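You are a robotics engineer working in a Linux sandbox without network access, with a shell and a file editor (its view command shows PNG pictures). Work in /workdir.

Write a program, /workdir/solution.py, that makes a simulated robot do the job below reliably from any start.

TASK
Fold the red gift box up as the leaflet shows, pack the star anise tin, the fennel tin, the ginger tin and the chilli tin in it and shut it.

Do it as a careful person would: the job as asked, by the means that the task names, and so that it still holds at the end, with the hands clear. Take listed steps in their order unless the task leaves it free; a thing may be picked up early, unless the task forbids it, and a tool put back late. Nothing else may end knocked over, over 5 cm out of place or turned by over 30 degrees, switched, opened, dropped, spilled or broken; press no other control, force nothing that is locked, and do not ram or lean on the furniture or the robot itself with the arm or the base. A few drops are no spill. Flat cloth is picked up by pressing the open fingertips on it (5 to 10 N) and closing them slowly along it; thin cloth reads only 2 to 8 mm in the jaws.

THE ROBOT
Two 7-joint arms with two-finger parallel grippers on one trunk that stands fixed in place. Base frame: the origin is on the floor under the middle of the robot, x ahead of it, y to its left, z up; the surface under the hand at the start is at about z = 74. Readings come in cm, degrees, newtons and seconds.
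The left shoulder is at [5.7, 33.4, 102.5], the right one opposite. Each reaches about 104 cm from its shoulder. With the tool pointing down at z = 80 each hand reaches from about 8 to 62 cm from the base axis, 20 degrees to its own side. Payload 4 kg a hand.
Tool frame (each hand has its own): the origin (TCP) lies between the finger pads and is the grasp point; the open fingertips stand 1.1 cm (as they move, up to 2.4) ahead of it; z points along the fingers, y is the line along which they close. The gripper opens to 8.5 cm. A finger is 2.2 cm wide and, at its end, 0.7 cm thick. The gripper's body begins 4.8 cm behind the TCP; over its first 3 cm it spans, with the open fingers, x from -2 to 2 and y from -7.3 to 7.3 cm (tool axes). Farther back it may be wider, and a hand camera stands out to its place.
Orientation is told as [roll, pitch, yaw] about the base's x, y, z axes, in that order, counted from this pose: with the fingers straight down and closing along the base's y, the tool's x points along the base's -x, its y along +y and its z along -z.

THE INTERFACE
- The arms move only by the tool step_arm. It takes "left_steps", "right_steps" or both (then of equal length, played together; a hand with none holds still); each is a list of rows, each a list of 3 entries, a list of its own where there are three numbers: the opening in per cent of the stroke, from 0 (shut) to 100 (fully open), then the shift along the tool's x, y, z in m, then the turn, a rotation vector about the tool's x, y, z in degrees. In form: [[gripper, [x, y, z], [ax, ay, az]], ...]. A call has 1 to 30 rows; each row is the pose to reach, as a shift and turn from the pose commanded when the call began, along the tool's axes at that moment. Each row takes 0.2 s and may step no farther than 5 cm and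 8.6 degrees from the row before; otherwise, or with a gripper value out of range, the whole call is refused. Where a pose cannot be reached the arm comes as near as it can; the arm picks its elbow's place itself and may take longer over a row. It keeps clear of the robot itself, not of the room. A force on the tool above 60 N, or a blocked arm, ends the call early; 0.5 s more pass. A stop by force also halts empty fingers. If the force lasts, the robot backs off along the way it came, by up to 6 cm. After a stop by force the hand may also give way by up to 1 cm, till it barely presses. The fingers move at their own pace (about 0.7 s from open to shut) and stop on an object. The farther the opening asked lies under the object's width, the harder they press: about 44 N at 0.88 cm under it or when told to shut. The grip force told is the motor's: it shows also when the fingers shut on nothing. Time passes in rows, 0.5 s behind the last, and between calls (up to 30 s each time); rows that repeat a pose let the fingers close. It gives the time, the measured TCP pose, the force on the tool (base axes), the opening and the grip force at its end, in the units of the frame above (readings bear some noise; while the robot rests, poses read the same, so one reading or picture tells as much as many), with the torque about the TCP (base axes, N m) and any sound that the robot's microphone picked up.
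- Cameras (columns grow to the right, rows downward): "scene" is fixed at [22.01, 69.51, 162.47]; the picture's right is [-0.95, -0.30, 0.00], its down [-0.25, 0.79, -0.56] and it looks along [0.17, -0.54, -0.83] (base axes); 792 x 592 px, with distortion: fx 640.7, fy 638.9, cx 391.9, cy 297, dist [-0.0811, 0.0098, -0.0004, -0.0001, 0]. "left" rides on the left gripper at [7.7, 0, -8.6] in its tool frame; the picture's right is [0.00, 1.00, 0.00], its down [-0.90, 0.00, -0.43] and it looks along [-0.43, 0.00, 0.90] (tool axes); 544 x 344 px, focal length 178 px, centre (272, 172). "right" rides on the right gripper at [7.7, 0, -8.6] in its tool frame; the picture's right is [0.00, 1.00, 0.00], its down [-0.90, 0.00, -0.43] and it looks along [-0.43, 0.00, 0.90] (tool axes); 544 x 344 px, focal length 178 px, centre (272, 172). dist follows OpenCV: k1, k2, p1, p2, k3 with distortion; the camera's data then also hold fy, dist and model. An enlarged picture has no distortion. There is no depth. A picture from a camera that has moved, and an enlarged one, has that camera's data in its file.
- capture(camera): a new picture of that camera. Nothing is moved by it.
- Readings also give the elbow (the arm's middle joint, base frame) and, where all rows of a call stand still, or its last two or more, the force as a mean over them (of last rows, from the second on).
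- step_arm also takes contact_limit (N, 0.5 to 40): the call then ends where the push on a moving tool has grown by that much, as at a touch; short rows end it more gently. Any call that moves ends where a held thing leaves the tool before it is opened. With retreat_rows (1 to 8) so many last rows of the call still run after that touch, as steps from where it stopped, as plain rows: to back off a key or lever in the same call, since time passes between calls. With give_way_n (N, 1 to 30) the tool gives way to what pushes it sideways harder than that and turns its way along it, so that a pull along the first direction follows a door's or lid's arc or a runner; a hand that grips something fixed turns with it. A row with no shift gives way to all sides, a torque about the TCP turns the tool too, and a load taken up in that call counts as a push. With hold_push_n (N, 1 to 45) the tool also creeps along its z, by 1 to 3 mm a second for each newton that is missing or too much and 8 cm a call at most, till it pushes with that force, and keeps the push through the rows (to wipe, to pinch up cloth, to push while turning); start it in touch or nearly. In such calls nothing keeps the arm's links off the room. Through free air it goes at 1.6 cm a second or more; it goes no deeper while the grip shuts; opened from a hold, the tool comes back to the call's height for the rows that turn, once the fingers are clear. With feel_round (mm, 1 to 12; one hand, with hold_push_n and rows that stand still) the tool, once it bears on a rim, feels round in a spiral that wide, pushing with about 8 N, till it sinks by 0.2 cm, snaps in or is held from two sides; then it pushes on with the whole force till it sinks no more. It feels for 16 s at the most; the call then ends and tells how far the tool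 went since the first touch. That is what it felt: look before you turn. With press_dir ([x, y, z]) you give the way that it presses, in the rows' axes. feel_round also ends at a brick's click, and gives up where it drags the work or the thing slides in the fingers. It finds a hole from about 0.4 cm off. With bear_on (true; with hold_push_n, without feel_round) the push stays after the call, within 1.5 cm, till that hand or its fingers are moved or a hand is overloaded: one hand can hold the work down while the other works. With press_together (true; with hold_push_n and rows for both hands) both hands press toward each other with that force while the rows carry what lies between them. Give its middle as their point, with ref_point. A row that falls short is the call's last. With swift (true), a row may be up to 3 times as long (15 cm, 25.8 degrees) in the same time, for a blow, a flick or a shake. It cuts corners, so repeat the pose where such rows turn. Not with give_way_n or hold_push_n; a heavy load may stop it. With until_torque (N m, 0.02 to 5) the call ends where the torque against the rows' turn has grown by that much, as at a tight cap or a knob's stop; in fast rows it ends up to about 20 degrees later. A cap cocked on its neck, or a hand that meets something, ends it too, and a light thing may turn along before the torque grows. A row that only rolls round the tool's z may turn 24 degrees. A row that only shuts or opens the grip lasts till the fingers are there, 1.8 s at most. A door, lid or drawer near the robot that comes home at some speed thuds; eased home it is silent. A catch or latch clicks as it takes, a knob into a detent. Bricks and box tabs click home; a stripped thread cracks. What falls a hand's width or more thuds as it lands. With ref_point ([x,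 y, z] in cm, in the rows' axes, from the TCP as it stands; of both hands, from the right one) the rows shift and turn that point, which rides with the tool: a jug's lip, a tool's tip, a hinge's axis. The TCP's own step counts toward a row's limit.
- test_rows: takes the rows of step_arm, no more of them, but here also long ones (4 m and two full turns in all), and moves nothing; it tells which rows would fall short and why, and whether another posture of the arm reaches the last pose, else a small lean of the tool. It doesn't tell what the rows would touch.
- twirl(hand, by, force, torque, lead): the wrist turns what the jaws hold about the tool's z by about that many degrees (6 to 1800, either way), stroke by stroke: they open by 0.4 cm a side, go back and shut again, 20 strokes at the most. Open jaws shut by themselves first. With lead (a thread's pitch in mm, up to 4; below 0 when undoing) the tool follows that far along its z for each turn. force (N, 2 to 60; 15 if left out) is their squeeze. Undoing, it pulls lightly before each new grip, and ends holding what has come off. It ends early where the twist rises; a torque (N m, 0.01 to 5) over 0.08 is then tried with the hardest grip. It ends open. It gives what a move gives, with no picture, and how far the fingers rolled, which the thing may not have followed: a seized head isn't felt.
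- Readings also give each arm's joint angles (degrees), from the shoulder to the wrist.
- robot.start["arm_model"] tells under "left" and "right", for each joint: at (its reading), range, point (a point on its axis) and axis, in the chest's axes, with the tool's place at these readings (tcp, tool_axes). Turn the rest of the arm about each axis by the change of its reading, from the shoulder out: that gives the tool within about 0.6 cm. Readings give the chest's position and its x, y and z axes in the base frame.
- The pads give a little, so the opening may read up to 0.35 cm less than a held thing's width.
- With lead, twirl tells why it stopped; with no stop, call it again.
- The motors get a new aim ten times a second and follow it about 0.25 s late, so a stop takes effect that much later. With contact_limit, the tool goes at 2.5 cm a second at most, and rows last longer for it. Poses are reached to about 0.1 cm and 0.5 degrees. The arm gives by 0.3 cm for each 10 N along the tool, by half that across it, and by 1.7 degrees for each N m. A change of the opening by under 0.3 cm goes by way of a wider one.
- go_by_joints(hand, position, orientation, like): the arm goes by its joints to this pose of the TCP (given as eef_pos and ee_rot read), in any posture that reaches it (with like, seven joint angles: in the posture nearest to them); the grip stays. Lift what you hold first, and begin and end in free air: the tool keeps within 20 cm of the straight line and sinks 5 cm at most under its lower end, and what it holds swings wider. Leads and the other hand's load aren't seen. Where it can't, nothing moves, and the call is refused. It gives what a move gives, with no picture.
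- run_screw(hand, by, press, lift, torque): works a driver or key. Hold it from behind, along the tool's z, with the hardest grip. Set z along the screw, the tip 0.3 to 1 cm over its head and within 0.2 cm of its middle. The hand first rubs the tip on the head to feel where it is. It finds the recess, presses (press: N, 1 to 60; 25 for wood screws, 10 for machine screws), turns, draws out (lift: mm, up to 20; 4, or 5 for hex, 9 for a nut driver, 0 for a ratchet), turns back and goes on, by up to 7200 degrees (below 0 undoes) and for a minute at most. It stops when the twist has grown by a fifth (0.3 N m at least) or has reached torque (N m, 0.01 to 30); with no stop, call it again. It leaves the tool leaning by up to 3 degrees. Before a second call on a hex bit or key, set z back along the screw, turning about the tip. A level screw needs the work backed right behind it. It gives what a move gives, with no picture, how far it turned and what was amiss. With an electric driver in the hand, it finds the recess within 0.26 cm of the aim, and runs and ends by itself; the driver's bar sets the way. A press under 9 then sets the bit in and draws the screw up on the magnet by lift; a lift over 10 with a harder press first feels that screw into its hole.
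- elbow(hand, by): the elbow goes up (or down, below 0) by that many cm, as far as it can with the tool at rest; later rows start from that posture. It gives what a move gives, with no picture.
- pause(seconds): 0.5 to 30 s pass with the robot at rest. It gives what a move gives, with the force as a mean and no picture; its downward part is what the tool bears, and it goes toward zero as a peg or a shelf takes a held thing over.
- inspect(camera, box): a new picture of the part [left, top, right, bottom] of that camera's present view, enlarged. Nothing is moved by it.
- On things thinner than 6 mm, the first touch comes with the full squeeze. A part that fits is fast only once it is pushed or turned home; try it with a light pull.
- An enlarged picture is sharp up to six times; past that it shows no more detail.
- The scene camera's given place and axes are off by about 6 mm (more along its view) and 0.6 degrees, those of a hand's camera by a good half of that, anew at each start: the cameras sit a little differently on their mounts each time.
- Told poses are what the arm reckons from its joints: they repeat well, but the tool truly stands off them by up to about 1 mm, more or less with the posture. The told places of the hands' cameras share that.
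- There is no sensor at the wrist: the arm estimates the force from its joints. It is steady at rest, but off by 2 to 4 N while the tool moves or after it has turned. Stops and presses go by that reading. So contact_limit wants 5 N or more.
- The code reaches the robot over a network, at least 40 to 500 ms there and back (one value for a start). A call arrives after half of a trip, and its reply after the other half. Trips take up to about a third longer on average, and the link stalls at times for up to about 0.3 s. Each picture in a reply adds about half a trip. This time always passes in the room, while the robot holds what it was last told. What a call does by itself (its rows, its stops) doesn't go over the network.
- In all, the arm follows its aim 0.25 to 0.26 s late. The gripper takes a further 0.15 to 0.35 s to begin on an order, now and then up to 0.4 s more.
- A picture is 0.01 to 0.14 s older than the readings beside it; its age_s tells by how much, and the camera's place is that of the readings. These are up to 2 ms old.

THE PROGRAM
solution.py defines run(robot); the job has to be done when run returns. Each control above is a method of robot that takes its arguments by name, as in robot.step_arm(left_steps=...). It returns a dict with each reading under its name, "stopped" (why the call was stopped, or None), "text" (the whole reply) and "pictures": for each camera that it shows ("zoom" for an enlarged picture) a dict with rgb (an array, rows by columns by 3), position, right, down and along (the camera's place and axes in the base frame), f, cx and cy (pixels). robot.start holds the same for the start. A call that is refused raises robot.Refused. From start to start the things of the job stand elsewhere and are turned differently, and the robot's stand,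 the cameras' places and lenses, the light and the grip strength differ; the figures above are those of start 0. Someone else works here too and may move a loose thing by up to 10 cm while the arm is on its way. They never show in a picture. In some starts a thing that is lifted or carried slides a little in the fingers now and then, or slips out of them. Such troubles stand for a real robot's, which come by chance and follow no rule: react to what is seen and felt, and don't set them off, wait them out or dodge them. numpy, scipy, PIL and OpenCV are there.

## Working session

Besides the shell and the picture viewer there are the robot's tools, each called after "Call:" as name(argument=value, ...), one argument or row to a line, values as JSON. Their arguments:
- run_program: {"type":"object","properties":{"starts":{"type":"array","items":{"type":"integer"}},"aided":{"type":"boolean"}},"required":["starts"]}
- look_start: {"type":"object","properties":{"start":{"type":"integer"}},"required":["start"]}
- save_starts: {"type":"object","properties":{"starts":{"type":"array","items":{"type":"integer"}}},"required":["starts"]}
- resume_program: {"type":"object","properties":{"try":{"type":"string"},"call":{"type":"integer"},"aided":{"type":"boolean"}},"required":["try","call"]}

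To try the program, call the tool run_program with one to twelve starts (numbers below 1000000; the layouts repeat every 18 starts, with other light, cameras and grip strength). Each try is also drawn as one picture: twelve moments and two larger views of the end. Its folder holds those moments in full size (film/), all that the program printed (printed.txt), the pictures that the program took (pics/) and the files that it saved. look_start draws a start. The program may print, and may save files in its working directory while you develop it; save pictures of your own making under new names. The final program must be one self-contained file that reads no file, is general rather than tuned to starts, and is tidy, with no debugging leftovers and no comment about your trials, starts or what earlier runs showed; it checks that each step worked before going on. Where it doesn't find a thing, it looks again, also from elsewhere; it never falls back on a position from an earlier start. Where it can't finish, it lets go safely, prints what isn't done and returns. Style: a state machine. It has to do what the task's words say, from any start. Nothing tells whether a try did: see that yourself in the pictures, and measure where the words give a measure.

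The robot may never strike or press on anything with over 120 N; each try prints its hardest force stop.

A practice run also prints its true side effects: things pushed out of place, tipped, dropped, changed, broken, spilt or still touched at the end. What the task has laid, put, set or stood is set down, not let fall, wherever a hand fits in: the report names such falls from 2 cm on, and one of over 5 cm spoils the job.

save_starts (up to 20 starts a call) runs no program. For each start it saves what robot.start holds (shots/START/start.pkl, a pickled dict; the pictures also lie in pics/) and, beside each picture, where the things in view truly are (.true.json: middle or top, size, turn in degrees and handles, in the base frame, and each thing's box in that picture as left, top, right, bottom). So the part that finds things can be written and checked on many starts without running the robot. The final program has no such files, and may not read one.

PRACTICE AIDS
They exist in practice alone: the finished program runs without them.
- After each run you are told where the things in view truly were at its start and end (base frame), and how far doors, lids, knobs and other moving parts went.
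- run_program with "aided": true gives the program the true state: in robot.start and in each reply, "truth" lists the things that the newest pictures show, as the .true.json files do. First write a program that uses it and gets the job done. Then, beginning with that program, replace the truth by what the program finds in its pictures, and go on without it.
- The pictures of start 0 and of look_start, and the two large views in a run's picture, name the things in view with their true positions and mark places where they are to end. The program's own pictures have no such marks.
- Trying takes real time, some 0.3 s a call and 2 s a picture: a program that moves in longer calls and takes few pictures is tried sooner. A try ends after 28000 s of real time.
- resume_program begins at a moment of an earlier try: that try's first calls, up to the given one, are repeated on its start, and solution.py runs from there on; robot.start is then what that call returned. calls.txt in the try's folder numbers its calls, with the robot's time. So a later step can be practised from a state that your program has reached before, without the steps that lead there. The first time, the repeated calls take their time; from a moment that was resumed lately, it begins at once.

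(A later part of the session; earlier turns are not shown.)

Call:
run_program(
  starts=[201,203,204,205,206,207,208,209,210,214,219,224],
  aided=false,
)

```text
start 201: the program ran to its end; ended at 1265 s after 439 calls; force stops 0; side effects: none; picture: runs/069_start201/film.png
truly, at the start (base frame, cm): red gift box middle [47.7, 26.7, 74.1], turned 35.0 degrees; star anise tin middle [42.5, -29.5, 76.0], turned -118.0 degrees; red gift box inside top [47.5, 27.0, 74.3], turned 35.0 degrees; fennel tin middle [42.1, -21.7, 76.0], turned -93.0 degrees; ginger tin middle [34.7, -29.8, 76.0], turned -68.0 degrees; chilli tin middle [34.4, -22.0, 76.0], turned -43.0 degrees; red gift box front wall middle [53.0, 19.2, 74.1], turned to 0.0 degrees (shut 90.0, open 0.0); red t-shirt middle [63.8, -28.2, 78.8], its own corners (two of the hem, then the upper outer ends) [[73.2, -27.4, 74.7], [62.8, -30.1, 74.6], [71.9, -15.3, 75.6], [70.7, -34.2, 74.5]], the middle of its top edge [52.8, -25.0, 74.9], 12% lying open; spice tray middle [38.4, -25.8, 74.6], turned -88.0 degrees; red gift box left front ear middle [42.5, 12.0, 74.1], turned to -0.0 degrees (shut 90.0, open 0.0); red gift box left outer wall middle [36.7, 19.0, 74.1], turned to 0.0 degrees (shut 90.0, open 0.0); red gift box right front ear middle [63.3, 26.6, 74.1], turned to -0.0 degrees (shut 90.0, open 0.0); red gift box left wall top middle [34.0, 17.1, 74.1], turned to 0.0 degrees (shut 90.0, open 0.0); red gift box right outer wall middle [58.7, 34.4, 74.1], turned to 0.0 degrees (shut 90.0, open 0.0); red gift box back wall middle [42.4, 34.2, 74.1], turned to -0.0 degrees (shut 90.0, open 0.0); red gift box left inner wall middle [31.2, 15.2, 74.1], turned to 0.0 degrees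 (shut 90.0, open 0.0)
truly, at the end (base frame, cm): red gift box middle [44.0, 16.2, 74.1], turned -90.0 degrees; red gift box right wall top middle [43.9, 6.2, 80.2], turned to 91.4 degrees (shut 90.0, open 0.0); red gift box left wall top middle [44.0, 26.2, 80.2], turned to 91.9 degrees (shut 90.0, open 0.0); red gift box right front ear middle [40.4, 6.2, 77.2], turned to 89.5 degrees (shut 90.0, open 0.0); red gift box right outer wall middle [43.9, 5.9, 77.2], turned to 89.5 degrees (shut 90.0, open 0.0); red gift box right lid wing middle [43.9, 7.1, 77.8], turned to 91.6 degrees (shut 90.0, open 0.0); red gift box right inner wall middle [43.9, 6.6, 77.2], turned to 87.9 degrees (shut 90.0, open 0.0); red gift box left front ear middle [40.4, 26.2, 77.2], turned to 89.5 degrees (shut 90.0, open 0.0); red gift box left lid wing middle [44.0, 25.4, 77.8], turned to 91.6 degrees (shut 90.0, open 0.0); red gift box left outer wall middle [44.0, 26.6, 77.2], turned to 89.6 degrees (shut 90.0, open 0.0); red gift box left inner wall middle [44.0, 25.9, 77.2], turned to 87.4 degrees (shut 90.0, open 0.0); red gift box lid middle [44.0, 16.2, 80.0], turned to 91.0 degrees (shut 90.0, open 0.0); red gift box front wall middle [37.6, 16.2, 77.2], turned to 86.9 degrees (shut 90.0, open 0.0); red gift box tuck flap middle [38.1, 16.2, 77.1], turned to 88.5 degrees (shut 90.0, open 0.0); red gift box back wall middle [50.0, 16.2, 77.2], turned to 91.2 degrees (shut 90.0, open 0.0); spice tray middle [38.4, -25.8, 74.6], turned -88.0 degrees
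truly, parts that move: red gift box front wall turns from 90 (shut) to 0 (open) degrees: 0 at the start, 0 to 161.2 on the way, 86.9 at the end; red gift box left front ear turns from 90 (shut) to 0 (open) degrees: -0 at the start, -74.3 to 154.9 on the way, 89.5 at the end; red gift box left outer wall turns from 90 (shut) to 0 (open) degrees: 0 at the start, -0.1 to 90.5 on the way, 89.6 at the end; red gift box right front ear turns from 90 (shut) to 0 (open) degrees: -0 at the start, -74.3 to 152.8 on the way, 89.5 at the end; red gift box left wall top turns from 90 (shut) to 0 (open) degrees: 0 at the start, -0.7 to 99.3 on the way, 91.9 at the end; red gift box right outer wall turns from 90 (shut) to 0 (open) degrees: 0 at the start, -0.2 to 90.4 on the way, 89.5 at the end; red gift box back wall turns from 90 (shut) to 0 (open) degrees: -0 at the start, -0.1 to 91.3 on the way, 91.2 at the end; red gift box left inner wall turns from 90 (shut) to 0 (open) degrees: 0 at the start, 0 to 108.8 on the way, 87.4 at the end
The box is folded, packed and shut.

start 203: the program ran to its end; ended at 1338 s after 469 calls; force stops 1, the hardest at 60 N; side effects: none; picture: runs/069_start203/film.png
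truly, at the start (base frame, cm): red gift box middle [46.0, 31.6, 74.1], turned -83.0 degrees; star anise tin middle [50.6, -23.6, 76.0], turned -164.0 degrees; red gift box inside top [46.4, 31.7, 74.3], turned -83.0 degrees; fennel tin middle [56.1, -18.0, 76.0], turned -139.0 degrees; ginger tin middle [45.0, -18.1, 76.0], turned -114.0 degrees; chilli tin middle [50.5, -12.5, 76.0], turned -89.0 degrees; red gift box right outer wall middle [47.5, 18.3, 74.1], turned to 0.0 degrees (shut 90.0, open 0.0); spice tray middle [50.5, -18.0, 74.6], turned -134.0 degrees; red gift box right back ear middle [56.5, 20.1, 74.1], turned to 0.0 degrees (shut 90.0, open 0.0); red gift box right wall top middle [47.9, 15.0, 74.1], turned to 0.0 degrees (shut 90.0, open 0.0); red gift box back wall middle [55.1, 32.7, 74.1], turned to -0.0 degrees (shut 90.0, open 0.0); red gift box right inner wall middle [48.3, 11.7, 74.1], turned to 0.0 degrees (shut 90.0, open 0.0); red gift box right front ear middle [38.5, 17.9, 74.1], turned to -0.0 degrees (shut 90.0, open 0.0); red gift box front wall middle [36.8, 30.5, 74.1], turned to 0.0 degrees (shut 90.0, open 0.0); red gift box right lid wing middle [65.5, 22.4, 74.1], turned to 0.0 degrees (shut 90.0, open 0.0); red gift box lid middle [64.1, 33.8, 74.1], turned to 0.0 degrees (shut 90.0, open 0.0)
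truly, at the end (base frame, cm): red gift box middle [44.1, 16.0, 74.1], turned -90.0 degrees; red gift box right wall top middle [44.0, 6.0, 80.2], turned to 90.5 degrees (shut 90.0, open 0.0); red gift box left wall top middle [44.1, 26.0, 80.2], turned to 92.0 degrees (shut 90.0, open 0.0); red gift box right lid wing middle [43.9, 6.8, 77.9], turned to 89.3 degrees (shut 90.0, open 0.0); red gift box right front ear middle [40.4, 6.0, 77.2], turned to 89.5 degrees (shut 90.0, open 0.0); red gift box right outer wall middle [44.0, 5.6, 77.2], turned to 89.5 degrees (shut 90.0, open 0.0); red gift box left lid wing middle [44.1, 25.1, 77.9], turned to 91.1 degrees (shut 90.0, open 0.0); red gift box left front ear middle [40.6, 26.0, 77.2], turned to 89.5 degrees (shut 90.0, open 0.0); red gift box left outer wall middle [44.1, 26.3, 77.2], turned to 89.6 degrees (shut 90.0, open 0.0); red gift box left inner wall middle [44.1, 25.6, 77.2], turned to 87.4 degrees (shut 90.0, open 0.0); red gift box lid middle [44.1, 16.0, 80.2], turned to 89.5 degrees (shut 90.0, open 0.0); red gift box tuck flap middle [38.2, 16.0, 77.4], turned to 89.9 degrees (shut 90.0, open 0.0); red gift box front wall middle [37.8, 16.0, 77.2], turned to 86.9 degrees (shut 90.0, open 0.0); red gift box back wall middle [50.2, 15.9, 77.2], turned to 91.2 degrees (shut 90.0, open 0.0); spice tray middle [50.5, -18.0, 74.6], turned -134.0 degrees
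truly, parts that move: red gift box right outer wall turns from 90 (shut) to 0 (open) degrees: 0 at the start, -1.1 to 90.6 on the way, 89.5 at the end; red gift box right back ear turns from 90 (shut) to 0 (open) degrees: 0 at the start, -4.9 to 155.6 on the way, 89.6 at the end; red gift box right wall top turns from 90 (shut) to 0 (open) degrees: 0 at the start, -0.7 to 98.6 on the way, 90.5 at the end; red gift box back wall turns from 90 (shut) to 0 (open) degrees: -0 at the start, -0.1 to 91.3 on the way, 91.2 at the end; red gift box right inner wall turns from 90 (shut) to 0 (open) degrees: 0 at the start, 0 to 110 on the way, 88.8 at the end; red gift box right front ear turns from 90 (shut) to 0 (open) degrees: -0 at the start, -72.7 to 152.6 on the way, 89.5 at the end; red gift box front wall turns from 90 (shut) to 0 (open) degrees: 0 at the start, 0 to 160.7 on the way, 86.9 at the end; red gift box right lid wing turns from 90 (shut) to 0 (open) degrees: 0 at the start, -0.7 to 165 on the way, 89.3 at the end
Trying to lift the front wall: stopped in row 13 (left hand): the force on the tool passed its limit at 60 N (the readings are from after the stop); the commanded pose is now the measured one
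The box is folded, packed and shut.

start 204: the program ran to its end; ended at 1303 s after 477 calls; force stops 0; side effects: none; picture: runs/069_start204/film.png
truly, at the start (base frame, cm): red gift box middle [31.2, 26.7, 74.1], turned -91.0 degrees; star anise tin middle [42.8, -4.3, 76.0], turned -35.0 degrees; red gift box inside top [31.6, 26.7, 74.3], turned -91.0 degrees; fennel tin middle [35.0, -3.7, 76.0], turned -10.0 degrees; ginger tin middle [42.2, -12.1, 76.0], turned 15.0 degrees; chilli tin middle [34.4, -11.5, 76.0], turned 40.0 degrees; red gift box lid middle [49.4, 26.5, 74.1], turned to -0.0 degrees (shut 90.0, open 0.0); spice tray middle [38.6, -7.9, 74.6], turned -5.0 degrees; red gift box back wall middle [40.4, 26.6, 74.1], turned to -0.0 degrees (shut 90.0, open 0.0); red gift box left lid wing middle [49.6, 37.9, 74.1], turned to 0.0 degrees (shut 90.0, open 0.0); red gift box tuck flap middle [58.1, 26.4, 74.1], turned to -0.0 degrees (shut 90.0, open 0.0); red gift box left back ear middle [40.4, 39.3, 74.1], turned to 0.0 degrees (shut 90.0, open 0.0); red gift box right lid wing middle [49.4, 15.0, 74.1], turned to 0.0 degrees (shut 90.0, open 0.0); red gift box right back ear middle [40.1, 13.8, 74.1], turned to 0.0 degrees (shut 90.0, open 0.0); red gift box left outer wall middle [31.3, 40.1, 74.1], turned to 0.0 degrees (shut 90.0, open 0.0); red t-shirt middle [63.8, -28.3, 78.8], its own corners (two of the hem, then the upper outer ends) [[73.2, -27.4, 74.7], [62.8, -30.2, 74.6], [71.9, -15.3, 75.6], [70.7, -34.2, 74.5]], the middle of its top edge [52.8, -25.0, 74.9], 12% lying open
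truly, at the end (base frame, cm): red gift box middle [44.1, 16.0, 74.1], turned -92.0 degrees; red gift box right wall top middle [43.8, 5.9, 80.2], turned to 90.9 degrees (shut 90.0, open 0.0); red gift box left wall top middle [44.4, 26.0, 80.3], turned to 89.9 degrees (shut 90.0, open 0.0); red gift box right lid wing middle [43.9, 6.8, 77.8], turned to 91.0 degrees (shut 90.0, open 0.0); red gift box right front ear middle [40.2, 6.0, 77.3], turned to 89.5 degrees (shut 90.0, open 0.0); red gift box right outer wall middle [43.8, 5.6, 77.2], turned to 89.5 degrees (shut 90.0, open 0.0); red gift box right inner wall middle [43.8, 6.3, 77.2], turned to 88.5 degrees (shut 90.0, open 0.0); red gift box left front ear middle [40.8, 26.1, 77.3], turned to 89.5 degrees (shut 90.0, open 0.0); red gift box left lid wing middle [44.4, 25.1, 77.8], turned to 91.4 degrees (shut 90.0, open 0.0); red gift box left outer wall middle [44.4, 26.3, 77.2], turned to 89.5 degrees (shut 90.0, open 0.0); red gift box left inner wall middle [44.4, 25.6, 77.3], turned to 89.4 degrees (shut 90.0, open 0.0); spice tray middle [38.6, -7.9, 74.6], turned -5.0 degrees; red gift box lid middle [44.2, 15.9, 80.1], turned to 90.8 degrees (shut 90.0, open 0.0); red gift box tuck flap middle [38.2, 16.1, 77.2], turned to 88.6 degrees (shut 90.0, open 0.0); red gift box front wall middle [37.8, 16.1, 77.2], turned to 86.0 degrees (shut 90.0, open 0.0); red gift box back wall middle [50.2, 15.8, 77.2], turned to 90.9 degrees (shut 90.0, open 0.0)
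truly, parts that move: red gift box lid turns from 90 (shut) to 0 (open) degrees: -0 at the start, -40.7 to 90.8 on the way, 90.8 at the end; red gift box back wall turns from 90 (shut) to 0 (open) degrees: -0 at the start, -0.1 to 91.3 on the way, 90.9 at the end; red gift box left lid wing turns from 90 (shut) to 0 (open) degrees: 0 at the start, 0 to 164.3 on the way, 91.4 at the end; red gift box tuck flap turns from 90 (shut) to 0 (open) degrees: -0 at the start, -0.9 to 109.9 on the way, 88.6 at the end; red gift box left back ear turns from 90 (shut) to 0 (open) degrees: 0 at the start, -24.7 to 155.2 on the way, 89.5 at the end; red gift box right lid wing turns from 90 (shut) to 0 (open) degrees: 0 at the start, 0 to 164.4 on the way, 91 at the end; red gift box right back ear turns from 90 (shut) to 0 (open) degrees: 0 at the start, -5.7 to 157.2 on the way, 89.5 at the end; red gift box left outer wall turns from 90 (shut) to 0 (open) degrees: 0 at the start, -15.6 to 90.4 on the way, 89.5 at the end
The box is folded, packed and shut.

start 205: the program ran to its end; ended at 1170 s after 435 calls; force stops 0; side effects: none; picture: runs/069_start205/film.png
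truly, at the start (base frame, cm): red gift box middle [35.9, 22.3, 74.1], turned -88.0 degrees; star anise tin middle [29.3, -10.4, 76.0], turned 66.0 degrees; red gift box inside top [36.3, 22.3, 74.3], turned -88.0 degrees; fennel tin middle [30.2, -18.1, 76.0], turned 91.0 degrees; ginger tin middle [37.1, -9.5, 76.0], turned 116.0 degrees; chilli tin middle [37.9, -17.3, 76.0], turned 141.0 degrees; red t-shirt middle [63.8, -33.2, 78.8], its own corners (two of the hem, then the upper outer ends) [[73.2, -32.4, 74.7], [62.8, -35.1, 74.6], [71.9, -20.3, 75.6], [70.7, -39.2, 74.5]], the middle of its top edge [52.8, -30.0, 74.9], 12% lying open; red gift box back wall middle [45.1, 22.6, 74.1], turned to -0.0 degrees (shut 90.0, open 0.0); red gift box right back ear middle [45.4, 9.9, 74.1], turned to 0.0 degrees (shut 90.0, open 0.0); red gift box right outer wall middle [36.4, 8.9, 74.1], turned to 0.0 degrees (shut 90.0, open 0.0); red gift box lid middle [54.1, 23.0, 74.1], turned to -0.0 degrees (shut 90.0, open 0.0); spice tray middle [33.6, -13.8, 74.6], turned 96.0 degrees; red gift box right wall top middle [36.5, 5.5, 74.1], turned to 0.0 degrees (shut 90.0, open 0.0); red gift box right lid wing middle [54.7, 11.5, 74.1], turned to 0.0 degrees (shut 90.0, open 0.0); red gift box front wall middle [26.7, 21.9, 74.1], turned to 0.0 degrees (shut 90.0, open 0.0); red gift box left back ear middle [44.4, 35.4, 74.1], turned to 0.0 degrees (shut 90.0, open 0.0)
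truly, at the end (base frame, cm): red gift box middle [44.0, 16.1, 74.1], turned -91.0 degrees; red gift box right wall top middle [43.9, 6.1, 80.3], turned to 89.2 degrees (shut 90.0, open 0.0); red gift box left wall top middle [44.2, 26.1, 80.2], turned to 91.9 degrees (shut 90.0, open 0.0); red gift box right front ear middle [40.3, 6.2, 77.3], turned to 89.5 degrees (shut 90.0, open 0.0); red gift box right lid wing middle [43.9, 7.0, 77.8], turned to 91.2 degrees (shut 90.0, open 0.0); red gift box right outer wall middle [43.9, 5.8, 77.2], turned to 89.5 degrees (shut 90.0, open 0.0); red gift box left front ear middle [40.6, 26.2, 77.3], turned to 89.5 degrees (shut 90.0, open 0.0); red gift box left lid wing middle [44.2, 25.3, 77.8], turned to 89.5 degrees (shut 90.0, open 0.0); red gift box left outer wall middle [44.2, 26.5, 77.2], turned to 89.6 degrees (shut 90.0, open 0.0); red gift box left inner wall middle [44.2, 25.8, 77.2], turned to 87.4 degrees (shut 90.0, open 0.0); red gift box lid middle [44.1, 16.1, 80.1], turned to 90.7 degrees (shut 90.0, open 0.0); spice tray middle [33.6, -13.8, 74.6], turned 96.0 degrees; red gift box tuck flap middle [38.1, 16.2, 77.1], turned to 88.8 degrees (shut 90.0, open 0.0); red gift box front wall middle [37.7, 16.2, 77.2], turned to 86.1 degrees (shut 90.0, open 0.0); red gift box back wall middle [50.1, 16.0, 77.2], turned to 91.2 degrees (shut 90.0, open 0.0); red t-shirt middle [63.8, -33.2, 78.8], its own corners (two of the hem, then the upper outer ends) [[73.2, -32.4, 74.7], [62.8, -35.1, 74.6], [71.9, -20.3, 75.6], [70.7, -39.2, 74.5]], the middle of its top edge [52.8, -30.0, 74.9], 12% lying open
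truly, parts that move: red gift box back wall turns from 90 (shut) to 0 (open) degrees: -0 at the start, -0.1 to 91.2 on the way, 91.2 at the end; red gift box right back ear turns from 90 (shut) to 0 (open) degrees: 0 at the start, -4.7 to 155.4 on the way, 89.6 at the end; red gift box right outer wall turns from 90 (shut) to 0 (open) degrees: 0 at the start, -0.1 to 91.4 on the way, 89.5 at the end; red gift box lid turns from 90 (shut) to 0 (open) degrees: -0 at the start, -40.2 to 90.7 on the way, 90.7 at the end; red gift box right wall top turns from 90 (shut) to 0 (open) degrees: 0 at the start, -0.6 to 98.5 on the way, 89.2 at the end; red gift box right lid wing turns from 90 (shut) to 0 (open) degrees: 0 at the start, 0 to 164.1 on the way, 91.2 at the end; red gift box front wall turns from 90 (shut) to 0 (open) degrees: 0 at the start, 0 to 161.7 on the way, 86.1 at the end; red gift box left back ear turns from 90 (shut) to 0 (open) degrees: 0 at the start, -24.8 to 154.9 on the way, 89.5 at the end
The box is folded, packed and shut.

start 206: the program ran to its end; ended at 1244 s after 443 calls; force stops 0; side effects: none; picture: runs/069_start206/film.png
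truly, at the start (base frame, cm): red gift box middle [49.9, 16.7, 74.1], turned 27.0 degrees; star anise tin middle [38.6, -21.4, 76.0], turned 22.0 degrees; red gift box inside top [49.7, 17.1, 74.3], turned 27.0 degrees; fennel tin middle [33.8, -27.5, 76.0], turned 47.0 degrees; ginger tin middle [44.8, -26.2, 76.0], turned 72.0 degrees; chilli tin middle [40.0, -32.3, 76.0], turned 97.0 degrees; red gift box front wall middle [54.0, 8.5, 74.1], turned to 0.0 degrees (shut 90.0, open 0.0); red gift box back wall middle [45.7, 25.0, 74.1], turned to -0.0 degrees (shut 90.0, open 0.0); red gift box right outer wall middle [61.8, 22.8, 74.1], turned to 0.0 degrees (shut 90.0, open 0.0); red gift box right front ear middle [65.3, 14.4, 74.1], turned to -0.0 degrees (shut 90.0, open 0.0); red gift box right back ear middle [57.2, 30.6, 74.1], turned to 0.0 degrees (shut 90.0, open 0.0); red gift box left outer wall middle [37.9, 10.7, 74.1], turned to 0.0 degrees (shut 90.0, open 0.0); red gift box right wall top middle [64.9, 24.3, 74.1], turned to 0.0 degrees (shut 90.0, open 0.0); red gift box left front ear middle [42.6, 2.9, 74.1], turned to -0.0 degrees (shut 90.0, open 0.0); red gift box left back ear middle [34.4, 19.1, 74.1], turned to 0.0 degrees (shut 90.0, open 0.0); spice tray middle [39.3, -26.9, 74.6], turned 52.0 degrees
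truly, at the end (base frame, cm): red gift box middle [44.1, 16.7, 74.1], turned -91.0 degrees; red gift box right wall top middle [44.0, 6.7, 80.2], turned to 91.6 degrees (shut 90.0, open 0.0); red gift box left wall top middle [44.2, 26.7, 80.2], turned to 91.7 degrees (shut 90.0, open 0.0); red gift box right lid wing middle [44.0, 7.6, 77.8], turned to 91.1 degrees (shut 90.0, open 0.0); red gift box right front ear middle [40.4, 6.7, 77.2], turned to 89.5 degrees (shut 90.0, open 0.0); red gift box right outer wall middle [44.0, 6.4, 77.2], turned to 89.5 degrees (shut 90.0, open 0.0); red gift box left front ear middle [40.6, 26.8, 77.2], turned to 89.5 degrees (shut 90.0, open 0.0); red gift box left lid wing middle [44.2, 25.9, 77.8], turned to 91.0 degrees (shut 90.0, open 0.0); red gift box left outer wall middle [44.2, 27.1, 77.2], turned to 89.6 degrees (shut 90.0, open 0.0); red gift box left inner wall middle [44.2, 26.4, 77.2], turned to 87.6 degrees (shut 90.0, open 0.0); red gift box lid middle [44.1, 16.7, 80.1], turned to 90.5 degrees (shut 90.0, open 0.0); red gift box tuck flap middle [38.2, 16.8, 77.2], turned to 89.0 degrees (shut 90.0, open 0.0); red gift box front wall middle [37.7, 16.8, 77.2], turned to 86.1 degrees (shut 90.0, open 0.0); red gift box back wall middle [50.2, 16.7, 77.2], turned to 91.2 degrees (shut 90.0, open 0.0); spice tray middle [39.3, -26.9, 74.6], turned 52.0 degrees
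truly, parts that move: red gift box front wall turns from 90 (shut) to 0 (open) degrees: 0 at the start, 0 to 161.2 on the way, 86.1 at the end; red gift box back wall turns from 90 (shut) to 0 (open) degrees: -0 at the start, -0.1 to 91.2 on the way, 91.2 at the end; red gift box right outer wall turns from 90 (shut) to 0 (open) degrees: 0 at the start, -0.2 to 91.4 on the way, 89.5 at the end; red gift box right front ear turns from 90 (shut) to 0 (open) degrees: -0 at the start, -74.4 to 151.5 on the way, 89.5 at the end; red gift box right back ear turns from 90 (shut) to 0 (open) degrees: 0 at the start, -4.6 to 156.9 on the way, 89.6 at the end; red gift box left outer wall turns from 90 (shut) to 0 (open) degrees: 0 at the start, 0 to 90.5 on the way, 89.6 at the end; red gift box right wall top turns from 90 (shut) to 0 (open) degrees: 0 at the start, -0.7 to 97.9 on the way, 91.6 at the end; red gift box left front ear turns from 90 (shut) to 0 (open) degrees: -0 at the start, -74.4 to 155.4 on the way, 89.5 at the end
The box is folded, packed and shut.

start 207: the program ran to its end; ended at 1239 s after 437 calls; force stops 0; side effects: none; picture: runs/069_start207/film.png
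truly, at the start (base frame, cm): red gift box middle [34.9, 15.0, 74.1], turned -89.0 degrees; star anise tin middle [36.6, -24.9, 76.0], turned -101.0 degrees; red gift box inside top [35.3, 15.0, 74.3], turned -89.0 degrees; fennel tin middle [34.0, -17.5, 76.0], turned -76.0 degrees; ginger tin middle [29.2, -27.4, 76.0], turned -51.0 degrees; chilli tin middle [26.7, -20.1, 76.0], turned -26.0 degrees; red gift box right back ear middle [44.3, 2.5, 74.1], turned to 0.0 degrees (shut 90.0, open 0.0); red gift box back wall middle [44.2, 15.2, 74.1], turned to -0.0 degrees (shut 90.0, open 0.0); red gift box right lid wing middle [53.6, 4.0, 74.1], turned to 0.0 degrees (shut 90.0, open 0.0); red gift box lid middle [53.2, 15.4, 74.1], turned to -0.0 degrees (shut 90.0, open 0.0); red gift box right outer wall middle [35.3, 1.6, 74.1], turned to 0.0 degrees (shut 90.0, open 0.0); red gift box right wall top middle [35.4, -1.8, 74.1], turned to 0.0 degrees (shut 90.0, open 0.0); red gift box right inner wall middle [35.4, -5.1, 74.1], turned to 0.0 degrees (shut 90.0, open 0.0); red t-shirt middle [63.8, -38.2, 78.8], its own corners (two of the hem, then the upper outer ends) [[73.2, -37.4, 74.7], [62.8, -40.1, 74.6], [71.9, -25.3, 75.6], [70.7, -44.2, 74.5]], the middle of its top edge [52.8, -35.0, 74.9], 12% lying open; red gift box tuck flap middle [61.9, 15.6, 74.1], turned to -0.0 degrees (shut 90.0, open 0.0); spice tray middle [31.6, -22.5, 74.6], turned -71.0 degrees
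truly, at the end (base frame, cm): red gift box middle [44.1, 16.0, 74.1], turned -90.0 degrees; red gift box right wall top middle [44.2, 6.0, 80.3], turned to 89.7 degrees (shut 90.0, open 0.0); red gift box left wall top middle [44.1, 26.0, 80.2], turned to 92.1 degrees (shut 90.0, open 0.0); red gift box right lid wing middle [44.1, 6.9, 77.8], turned to 91.0 degrees (shut 90.0, open 0.0); red gift box right front ear middle [40.6, 6.0, 77.2], turned to 89.5 degrees (shut 90.0, open 0.0); red gift box right outer wall middle [44.2, 5.7, 77.2], turned to 89.5 degrees (shut 90.0, open 0.0); red gift box left lid wing middle [44.1, 25.2, 77.8], turned to 91.2 degrees (shut 90.0, open 0.0); red gift box left front ear middle [40.5, 26.0, 77.2], turned to 89.5 degrees (shut 90.0, open 0.0); red gift box left outer wall middle [44.1, 26.4, 77.2], turned to 89.6 degrees (shut 90.0, open 0.0); red gift box left inner wall middle [44.1, 25.7, 77.2], turned to 87.2 degrees (shut 90.0, open 0.0); red gift box lid middle [44.2, 16.0, 80.1], turned to 90.2 degrees (shut 90.0, open 0.0); red gift box tuck flap middle [38.2, 16.0, 77.2], turned to 89.3 degrees (shut 90.0, open 0.0); red gift box front wall middle [37.8, 16.0, 77.2], turned to 87.0 degrees (shut 90.0, open 0.0); red gift box back wall middle [50.2, 16.0, 77.2], turned to 91.2 degrees (shut 90.0, open 0.0); spice tray middle [31.6, -22.5, 74.6], turned -71.0 degrees; leaflet middle [75.7, 10.8, 87.3], turned -91.0 degrees
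truly, parts that move: red gift box right back ear turns from 90 (shut) to 0 (open) degrees: 0 at the start, -5 to 154.6 on the way, 89.6 at the end; red gift box back wall turns from 90 (shut) to 0 (open) degrees: -0 at the start, -0.1 to 91.2 on the way, 91.2 at the end; red gift box right lid wing turns from 90 (shut) to 0 (open) degrees: 0 at the start, 0 to 164.7 on the way, 91 at the end; red gift box lid turns from 90 (shut) to 0 (open) degrees: -0 at the start, -39.8 to 90.2 on the way, 90.2 at the end; red gift box right outer wall turns from 90 (shut) to 0 (open) degrees: 0 at the start, -0.3 to 90.5 on the way, 89.5 at the end; red gift box right wall top turns from 90 (shut) to 0 (open) degrees: 0 at the start, -0.7 to 98.4 on the way, 89.7 at the end; red gift box right inner wall turns from 90 (shut) to 0 (open) degrees: 0 at the start, 0 to 110.4 on the way, 89.6 at the end; red gift box tuck flap turns from 90 (shut) to 0 (open) degrees: -0 at the start, -0.4 to 109 on the way, 89.3 at the end
The box is folded, packed and shut.

start 208: the program ran to its end; ended at 1298 s after 441 calls; force stops 0; side effects: none; picture: runs/069_start208/film.png
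truly, at the start (base frame, cm): red gift box middle [43.7, 15.6, 74.1], turned 18.0 degrees; star anise tin middle [27.7, -19.5, 76.0], turned 70.0 degrees; red gift box inside top [43.6, 16.0, 74.3], turned 18.0 degrees; fennel tin middle [29.0, -27.2, 76.0], turned 95.0 degrees; ginger tin middle [35.3, -18.2, 76.0], turned 120.0 degrees; chilli tin middle [36.6, -25.9, 76.0], turned 145.0 degrees; red gift box front wall middle [46.5, 6.9, 74.1], turned to 0.0 degrees (shut 90.0, open 0.0); red t-shirt middle [63.8, -33.2, 78.8], its own corners (two of the hem, then the upper outer ends) [[73.2, -32.4, 74.7], [62.8, -35.1, 74.6], [71.9, -20.3, 75.6], [70.7, -39.2, 74.5]], the middle of its top edge [52.8, -30.0, 74.9], 12% lying open; spice tray middle [32.2, -22.7, 74.6], turned 100.0 degrees; red gift box left front ear middle [34.4, 3.1, 74.1], turned to -0.0 degrees (shut 90.0, open 0.0); red gift box right front ear middle [58.6, 10.9, 74.1], turned to -0.0 degrees (shut 90.0, open 0.0); red gift box left outer wall middle [31.0, 11.5, 74.1], turned to 0.0 degrees (shut 90.0, open 0.0); red gift box back wall middle [40.9, 24.4, 74.1], turned to -0.0 degrees (shut 90.0, open 0.0); red gift box right outer wall middle [56.5, 19.7, 74.1], turned to 0.0 degrees (shut 90.0, open 0.0); red gift box left wall top middle [27.7, 10.5, 74.1], turned to 0.0 degrees (shut 90.0, open 0.0); red gift box right wall top middle [59.7, 20.7, 74.1], turned to 0.0 degrees (shut 90.0, open 0.0)
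truly, at the end (base frame, cm): red gift box middle [44.1, 16.0, 74.1], turned -91.0 degrees; red gift box right wall top middle [44.0, 6.0, 80.2], turned to 90.8 degrees (shut 90.0, open 0.0); red gift box left wall top middle [44.2, 26.1, 80.2], turned to 91.8 degrees (shut 90.0, open 0.0); red gift box right front ear middle [40.4, 6.1, 77.2], turned to 89.5 degrees (shut 90.0, open 0.0); red gift box right lid wing middle [44.0, 6.9, 77.8], turned to 91.2 degrees (shut 90.0, open 0.0); red gift box right outer wall middle [44.0, 5.7, 77.2], turned to 89.5 degrees (shut 90.0, open 0.0); red gift box right inner wall middle [44.0, 6.4, 77.2], turned to 88.5 degrees (shut 90.0, open 0.0); red gift box left front ear middle [40.6, 26.1, 77.2], turned to 89.5 degrees (shut 90.0, open 0.0); red gift box left lid wing middle [44.2, 25.2, 77.8], turned to 90.3 degrees (shut 90.0, open 0.0); red gift box left outer wall middle [44.3, 26.4, 77.2], turned to 89.6 degrees (shut 90.0, open 0.0); red gift box left inner wall middle [44.2, 25.7, 77.2], turned to 87.5 degrees (shut 90.0, open 0.0); red gift box lid middle [44.1, 16.0, 80.0], turned to 90.9 degrees (shut 90.0, open 0.0); red gift box tuck flap middle [38.2, 16.1, 77.1], turned to 88.6 degrees (shut 90.0, open 0.0); red gift box front wall middle [37.8, 16.1, 77.2], turned to 86.3 degrees (shut 90.0, open 0.0); red gift box back wall middle [50.2, 15.9, 77.2], turned to 91.2 degrees (shut 90.0, open 0.0); spice tray middle [32.2, -22.7, 74.6], turned 100.0 degrees
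truly, parts that move: red gift box front wall turns from 90 (shut) to 0 (open) degrees: 0 at the start, 0 to 161.3 on the way, 86.3 at the end; red gift box left front ear turns from 90 (shut) to 0 (open) degrees: -0 at the start, -74.5 to 155.7 on the way, 89.5 at the end; red gift box right front ear turns from 90 (shut) to 0 (open) degrees: -0 at the start, -74.5 to 150.2 on the way, 89.5 at the end; red gift box left outer wall turns from 90 (shut) to 0 (open) degrees: 0 at the start, -0.1 to 90.4 on the way, 89.6 at the end; red gift box back wall turns from 90 (shut) to 0 (open) degrees: -0 at the start, -0.1 to 91.2 on the way, 91.2 at the end; red gift box right outer wall turns from 90 (shut) to 0 (open) degrees: 0 at the start, -0.1 to 91.3 on the way, 89.5 at the end; red gift box left wall top turns from 90 (shut) to 0 (open) degrees: 0 at the start, -0.7 to 98.8 on the way, 91.8 at the end; red gift box right wall top turns from 90 (shut) to 0 (open) degrees: 0 at the start, -0.7 to 98.1 on the way, 90.8 at the end
The box is folded, packed and shut.

start 209: the program ran to its end; ended at 1335 s after 460 calls; force stops 0; side effects: none; picture: runs/069_start209/film.png
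truly, at the start (base frame, cm): red gift box middle [41.9, 4.0, 74.1], turned -45.0 degrees; star anise tin middle [33.6, -34.6, 76.0], turned -145.0 degrees; red gift box inside top [42.2, 4.3, 74.3], turned -45.0 degrees; fennel tin middle [36.9, -27.5, 76.0], turned -120.0 degrees; ginger tin middle [26.5, -31.4, 76.0], turned -95.0 degrees; chilli tin middle [29.8, -24.3, 76.0], turned -70.0 degrees; red gift box front wall middle [35.5, -2.5, 74.1], turned to 0.0 degrees (shut 90.0, open 0.0); red gift box left front ear middle [26.5, 6.5, 74.1], turned to -0.0 degrees (shut 90.0, open 0.0); red gift box left outer wall middle [32.4, 13.4, 74.1], turned to 0.0 degrees (shut 90.0, open 0.0); red gift box back wall middle [48.4, 10.6, 74.1], turned to -0.0 degrees (shut 90.0, open 0.0); red gift box right front ear middle [44.6, -11.4, 74.1], turned to -0.0 degrees (shut 90.0, open 0.0); red gift box right outer wall middle [51.5, -5.4, 74.1], turned to 0.0 degrees (shut 90.0, open 0.0); red gift box left wall top middle [30.0, 15.8, 74.1], turned to 0.0 degrees (shut 90.0, open 0.0); red gift box left back ear middle [39.2, 19.4, 74.1], turned to 0.0 degrees (shut 90.0, open 0.0); red gift box right wall top middle [53.9, -7.7, 74.1], turned to 0.0 degrees (shut 90.0, open 0.0); red gift box left inner wall middle [27.6, 18.2, 74.1], turned to 0.0 degrees (shut 90.0, open 0.0)
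truly, at the end (base frame, cm): red gift box middle [44.1, 16.1, 74.1], turned -90.0 degrees; red gift box right wall top middle [44.0, 6.1, 80.3], turned to 88.2 degrees (shut 90.0, open 0.0); red gift box left wall top middle [44.2, 26.1, 80.2], turned to 92.0 degrees (shut 90.0, open 0.0); red gift box right lid wing middle [44.0, 7.0, 77.8], turned to 91.2 degrees (shut 90.0, open 0.0); red gift box right front ear middle [40.4, 6.1, 77.3], turned to 89.5 degrees (shut 90.0, open 0.0); red gift box right outer wall middle [44.0, 5.8, 77.2], turned to 89.5 degrees (shut 90.0, open 0.0); red gift box right inner wall middle [44.0, 6.5, 77.3], turned to 91.2 degrees (shut 90.0, open 0.0); red gift box left front ear middle [40.5, 26.2, 77.3], turned to 89.5 degrees (shut 90.0, open 0.0); red gift box left lid wing middle [44.1, 25.2, 77.8], turned to 92.0 degrees (shut 90.0, open 0.0); red gift box left outer wall middle [44.2, 26.5, 77.2], turned to 89.6 degrees (shut 90.0, open 0.0); red gift box left inner wall middle [44.2, 25.8, 77.2], turned to 87.4 degrees (shut 90.0, open 0.0); red gift box lid middle [44.1, 16.1, 80.1], turned to 90.3 degrees (shut 90.0, open 0.0); red gift box tuck flap middle [38.2, 16.2, 77.2], turned to 89.1 degrees (shut 90.0, open 0.0); red gift box front wall middle [37.7, 16.2, 77.2], turned to 86.1 degrees (shut 90.0, open 0.0); red gift box back wall middle [50.2, 16.1, 77.2], turned to 91.2 degrees (shut 90.0, open 0.0); spice tray middle [31.7, -29.5, 74.6], turned -115.0 degrees
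truly, parts that move: red gift box front wall turns from 90 (shut) to 0 (open) degrees: 0 at the start, 0 to 162 on the way, 86.1 at the end; red gift box left front ear turns from 90 (shut) to 0 (open) degrees: -0 at the start, -76.7 to 158.4 on the way, 89.5 at the end; red gift box left outer wall turns from 90 (shut) to 0 (open) degrees: 0 at the start, -0.1 to 90.5 on the way, 89.6 at the end; red gift box back wall turns from 90 (shut) to 0 (open) degrees: -0 at the start, -0.1 to 91.2 on the way, 91.2 at the end; red gift box right front ear turns from 90 (shut) to 0 (open) degrees: -0 at the start, -76.7 to 149.1 on the way, 89.5 at the end; red gift box right outer wall turns from 90 (shut) to 0 (open) degrees: 0 at the start, -2.5 to 91.7 on the way, 89.5 at the end; red gift box left wall top turns from 90 (shut) to 0 (open) degrees: 0 at the start, -0.7 to 99.3 on the way, 92 at the end; red gift box left back ear turns from 90 (shut) to 0 (open) degrees: 0 at the start, -24.8 to 155.8 on the way, 89.5 at the end
Trying to pack the ginger tin: the tin is no longer where it was
The box is folded, packed and shut.

start 210: the program ran to its end; ended at 1221 s after 441 calls; force stops 0; side effects: none; picture: runs/069_start210/film.png
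truly, at the start (base frame, cm): red gift box middle [50.1, 19.1, 74.1], turned 13.0 degrees; star anise tin middle [41.0, -17.6, 76.0], turned -33.0 degrees; red gift box inside top [50.0, 19.5, 74.3], turned 13.0 degrees; fennel tin middle [33.2, -17.1, 76.0], turned -8.0 degrees; ginger tin middle [40.5, -25.4, 76.0], turned 17.0 degrees; chilli tin middle [32.7, -24.9, 76.0], turned 42.0 degrees; red gift box front wall middle [52.1, 10.2, 74.1], turned to 0.0 degrees (shut 90.0, open 0.0); red gift box right front ear middle [64.5, 13.2, 74.1], turned to -0.0 degrees (shut 90.0, open 0.0); red gift box right outer wall middle [63.1, 22.2, 74.1], turned to 0.0 degrees (shut 90.0, open 0.0); red gift box back wall middle [48.0, 28.1, 74.1], turned to -0.0 degrees (shut 90.0, open 0.0); red gift box left front ear middle [39.7, 7.4, 74.1], turned to -0.0 degrees (shut 90.0, open 0.0); red gift box left outer wall middle [37.0, 16.1, 74.1], turned to 0.0 degrees (shut 90.0, open 0.0); red gift box right wall top middle [66.4, 22.9, 74.1], turned to 0.0 degrees (shut 90.0, open 0.0); spice tray middle [36.8, -21.3, 74.6], turned -3.0 degrees; red gift box right back ear middle [60.4, 30.9, 74.1], turned to 0.0 degrees (shut 90.0, open 0.0); red gift box left wall top middle [33.7, 15.3, 74.1], turned to 0.0 degrees (shut 90.0, open 0.0)
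truly, at the end (base frame, cm): red gift box middle [44.0, 16.4, 74.1], turned -90.0 degrees; red gift box right wall top middle [43.9, 6.4, 80.2], turned to 90.9 degrees (shut 90.0, open 0.0); red gift box left wall top middle [44.1, 26.4, 80.2], turned to 91.7 degrees (shut 90.0, open 0.0); red gift box right front ear middle [40.3, 6.4, 77.3], turned to 89.5 degrees (shut 90.0, open 0.0); red gift box right lid wing middle [43.9, 7.2, 77.8], turned to 90.8 degrees (shut 90.0, open 0.0); red gift box right outer wall middle [43.9, 6.1, 77.2], turned to 89.5 degrees (shut 90.0, open 0.0); red gift box left front ear middle [40.5, 26.4, 77.3], turned to 89.5 degrees (shut 90.0, open 0.0); red gift box left lid wing middle [44.0, 25.5, 77.8], turned to 91.5 degrees (shut 90.0, open 0.0); red gift box left outer wall middle [44.1, 26.8, 77.2], turned to 89.6 degrees (shut 90.0, open 0.0); red gift box left inner wall middle [44.1, 26.0, 77.2], turned to 87.6 degrees (shut 90.0, open 0.0); red gift box lid middle [44.0, 16.4, 80.1], turned to 90.2 degrees (shut 90.0, open 0.0); red gift box tuck flap middle [38.1, 16.5, 77.2], turned to 89.2 degrees (shut 90.0, open 0.0); red gift box front wall middle [37.6, 16.5, 77.2], turned to 86.0 degrees (shut 90.0, open 0.0); red gift box back wall middle [50.1, 16.4, 77.2], turned to 91.3 degrees (shut 90.0, open 0.0); spice tray middle [36.8, -21.3, 74.6], turned -3.0 degrees; red t-shirt middle [68.8, -23.2, 78.8], its own corners (two of the hem, then the upper outer ends) [[78.2, -22.4, 74.7], [67.8, -25.1, 74.6], [76.9, -10.3, 75.6], [75.7, -29.2, 74.5]], the middle of its top edge [57.8, -20.0, 74.9], 12% lying open
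truly, parts that move: red gift box front wall turns from 90 (shut) to 0 (open) degrees: 0 at the start, 0 to 160.6 on the way, 86 at the end; red gift box right front ear turns from 90 (shut) to 0 (open) degrees: -0 at the start, -72.4 to 151.1 on the way, 89.5 at the end; red gift box right outer wall turns from 90 (shut) to 0 (open) degrees: 0 at the start, -0.1 to 91.2 on the way, 89.5 at the end; red gift box back wall turns from 90 (shut) to 0 (open) degrees: -0 at the start, -0.1 to 91.3 on the way, 91.3 at the end; red gift box left front ear turns from 90 (shut) to 0 (open) degrees: -0 at the start, -72.4 to 159.6 on the way, 89.5 at the end; red gift box left outer wall turns from 90 (shut) to 0 (open) degrees: 0 at the start, -0.1 to 90.5 on the way, 89.6 at the end; red gift box right wall top turns from 90 (shut) to 0 (open) degrees: 0 at the start, -0.8 to 98 on the way, 90.9 at the end; red gift box right back ear turns from 90 (shut) to 0 (open) degrees: 0 at the start, -5.2 to 154.4 on the way, 89.6 at the end
The box is folded, packed and shut.

start 214: the program ran to its end; ended at 1311 s after 442 calls; force stops 0; side effects: none; picture: runs/069_start214/film.png
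truly, at the start (base frame, cm): red gift box middle [36.0, 17.2, 74.1], turned -112.0 degrees; star anise tin middle [36.9, -26.8, 76.0], turned -125.0 degrees; red gift box inside top [36.3, 17.0, 74.3], turned -112.0 degrees; fennel tin middle [37.6, -19.1, 76.0], turned -100.0 degrees; ginger tin middle [29.2, -26.2, 76.0], turned -75.0 degrees; chilli tin middle [29.8, -18.4, 76.0], turned -50.0 degrees; red t-shirt middle [63.8, -33.2, 78.8], its own corners (two of the hem, then the upper outer ends) [[73.2, -32.4, 74.7], [62.8, -35.1, 74.6], [71.9, -20.3, 75.6], [70.7, -39.2, 74.5]], the middle of its top edge [52.8, -30.0, 74.9], 12% lying open; red gift box lid middle [52.9, 10.3, 74.1], turned to 0.0 degrees (shut 90.0, open 0.0); red gift box left lid wing middle [57.3, 20.9, 74.1], turned to 0.0 degrees (shut 90.0, open 0.0); red gift box back wall middle [44.5, 13.7, 74.1], turned to -0.0 degrees (shut 90.0, open 0.0); red gift box left back ear middle [49.2, 25.6, 74.1], turned to 0.0 degrees (shut 90.0, open 0.0); red gift box tuck flap middle [60.9, 7.1, 74.1], turned to -0.0 degrees (shut 90.0, open 0.0); leaflet middle [76.6, 16.7, 87.3], turned -99.0 degrees; red gift box right lid wing middle [48.7, -0.3, 74.1], turned to 0.0 degrees (shut 90.0, open 0.0); washing tub middle [74.0, -31.0, 78.2], turned -90.0 degrees; red gift box left outer wall middle [41.0, 29.6, 74.1], turned to 0.0 degrees (shut 90.0, open 0.0)
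truly, at the end (base frame, cm): red gift box middle [44.0, 16.1, 74.1], turned -90.0 degrees; red gift box right wall top middle [44.0, 6.1, 80.2], turned to 91.0 degrees (shut 90.0, open 0.0); red gift box left wall top middle [44.1, 26.2, 80.2], turned to 92.1 degrees (shut 90.0, open 0.0); red gift box right lid wing middle [44.0, 6.9, 77.8], turned to 89.3 degrees (shut 90.0, open 0.0); red gift box right front ear middle [40.4, 6.2, 77.2], turned to 89.5 degrees (shut 90.0, open 0.0); red gift box right outer wall middle [44.0, 5.8, 77.2], turned to 89.5 degrees (shut 90.0, open 0.0); red gift box left front ear middle [40.5, 26.2, 77.2], turned to 89.5 degrees (shut 90.0, open 0.0); red gift box left lid wing middle [44.1, 25.3, 77.8], turned to 91.4 degrees (shut 90.0, open 0.0); red gift box left outer wall middle [44.1, 26.5, 77.2], turned to 89.6 degrees (shut 90.0, open 0.0); red gift box left inner wall middle [44.1, 25.8, 77.2], turned to 87.3 degrees (shut 90.0, open 0.0); red gift box lid middle [44.1, 16.1, 80.0], turned to 90.9 degrees (shut 90.0, open 0.0); red gift box front wall middle [37.7, 16.2, 77.2], turned to 87.4 degrees (shut 90.0, open 0.0); red gift box tuck flap middle [38.1, 16.2, 77.1], turned to 88.6 degrees (shut 90.0, open 0.0); red gift box back wall middle [50.1, 16.1, 77.2], turned to 91.2 degrees (shut 90.0, open 0.0); spice tray middle [33.4, -22.6, 74.6], turned -95.0 degrees; red t-shirt middle [63.8, -33.2, 78.8], its own corners (two of the hem, then the upper outer ends) [[73.2, -32.4, 74.7], [62.8, -35.1, 74.6], [71.9, -20.3, 75.6], [70.7, -39.2, 74.5]], the middle of its top edge [52.8, -30.0, 74.9], 12% lying open
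truly, parts that move: red gift box lid turns from 90 (shut) to 0 (open) degrees: 0 at the start, -40.4 to 90.9 on the way, 90.9 at the end; red gift box left lid wing turns from 90 (shut) to 0 (open) degrees: 0 at the start, 0 to 163.9 on the way, 91.4 at the end; red gift box back wall turns from 90 (shut) to 0 (open) degrees: -0 at the start, -0.1 to 91.2 on the way, 91.2 at the end; red gift box left back ear turns from 90 (shut) to 0 (open) degrees: 0 at the start, -25 to 154.2 on the way, 89.5 at the end; red gift box tuck flap turns from 90 (shut) to 0 (open) degrees: -0 at the start, -0.5 to 110 on the way, 88.6 at the end; red gift box right lid wing turns from 90 (shut) to 0 (open) degrees: 0 at the start, 0 to 162.7 on the way, 89.3 at the end; red gift box left outer wall turns from 90 (shut) to 0 (open) degrees: 0 at the start, -0.1 to 90.4 on the way, 89.6 at the end; red gift box left wall top turns from 90 (shut) to 0 (open) degrees: 0 at the start, -0.7 to 99.3 on the way, 92.1 at the end
The right arm keeps its posture: it found no way there; nothing moved
The box is folded, packed and shut.

start 219: the program ran to its end; ended at 1222 s after 442 calls; force stops 0; side effects: none; picture: runs/069_start219/film.png
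truly, at the start (base frame, cm): red gift box middle [47.7, 26.7, 74.1], turned 35.0 degrees; star anise tin middle [42.5, -29.5, 76.0], turned -118.0 degrees; red gift box inside top [47.5, 27.0, 74.3], turned 35.0 degrees; fennel tin middle [42.1, -21.7, 76.0], turned -93.0 degrees; ginger tin middle [34.7, -29.8, 76.0], turned -68.0 degrees; chilli tin middle [34.4, -22.0, 76.0], turned -43.0 degrees; red gift box front wall middle [53.0, 19.2, 74.1], turned to 0.0 degrees (shut 90.0, open 0.0); red gift box left front ear middle [42.5, 12.0, 74.1], turned to -0.0 degrees (shut 90.0, open 0.0); red gift box left outer wall middle [36.7, 19.0, 74.1], turned to 0.0 degrees (shut 90.0, open 0.0); red gift box back wall middle [42.4, 34.2, 74.1], turned to -0.0 degrees (shut 90.0, open 0.0); red gift box right front ear middle [63.3, 26.6, 74.1], turned to -0.0 degrees (shut 90.0, open 0.0); red gift box right outer wall middle [58.7, 34.4, 74.1], turned to 0.0 degrees (shut 90.0, open 0.0); red t-shirt middle [63.8, -28.2, 78.8], its own corners (two of the hem, then the upper outer ends) [[73.2, -27.4, 74.7], [62.8, -30.1, 74.6], [71.9, -15.3, 75.6], [70.7, -34.2, 74.5]], the middle of its top edge [52.8, -25.0, 74.9], 12% lying open; red gift box left wall top middle [34.0, 17.1, 74.1], turned to 0.0 degrees (shut 90.0, open 0.0); red gift box left back ear middle [32.1, 26.8, 74.1], turned to 0.0 degrees (shut 90.0, open 0.0); red gift box right wall top middle [61.5, 36.3, 74.1], turned to 0.0 degrees (shut 90.0, open 0.0)
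truly, at the end (base frame, cm): red gift box middle [44.0, 16.2, 74.1], turned -90.0 degrees; red gift box right wall top middle [44.1, 6.2, 80.2], turned to 90.8 degrees (shut 90.0, open 0.0); red gift box left wall top middle [44.0, 26.2, 80.2], turned to 91.7 degrees (shut 90.0, open 0.0); red gift box right lid wing middle [44.0, 7.0, 77.9], turned to 89.7 degrees (shut 90.0, open 0.0); red gift box right front ear middle [40.5, 6.2, 77.3], turned to 89.5 degrees (shut 90.0, open 0.0); red gift box right outer wall middle [44.1, 5.9, 77.2], turned to 89.5 degrees (shut 90.0, open 0.0); red gift box right inner wall middle [44.1, 6.6, 77.2], turned to 88.6 degrees (shut 90.0, open 0.0); red gift box left lid wing middle [43.9, 25.4, 77.9], turned to 89.5 degrees (shut 90.0, open 0.0); red gift box left front ear middle [40.4, 26.2, 77.3], turned to 89.5 degrees (shut 90.0, open 0.0); red gift box left outer wall middle [44.0, 26.6, 77.2], turned to 89.6 degrees (shut 90.0, open 0.0); red gift box left inner wall middle [44.0, 25.9, 77.2], turned to 87.6 degrees (shut 90.0, open 0.0); red gift box lid middle [44.0, 16.2, 80.1], turned to 89.7 degrees (shut 90.0, open 0.0); red gift box tuck flap middle [38.1, 16.2, 77.3], turned to 89.7 degrees (shut 90.0, open 0.0); red gift box front wall middle [37.7, 16.2, 77.2], turned to 86.1 degrees (shut 90.0, open 0.0); red gift box back wall middle [50.1, 16.2, 77.2], turned to 91.3 degrees (shut 90.0, open 0.0); spice tray middle [38.4, -25.8, 74.6], turned -87.0 degrees
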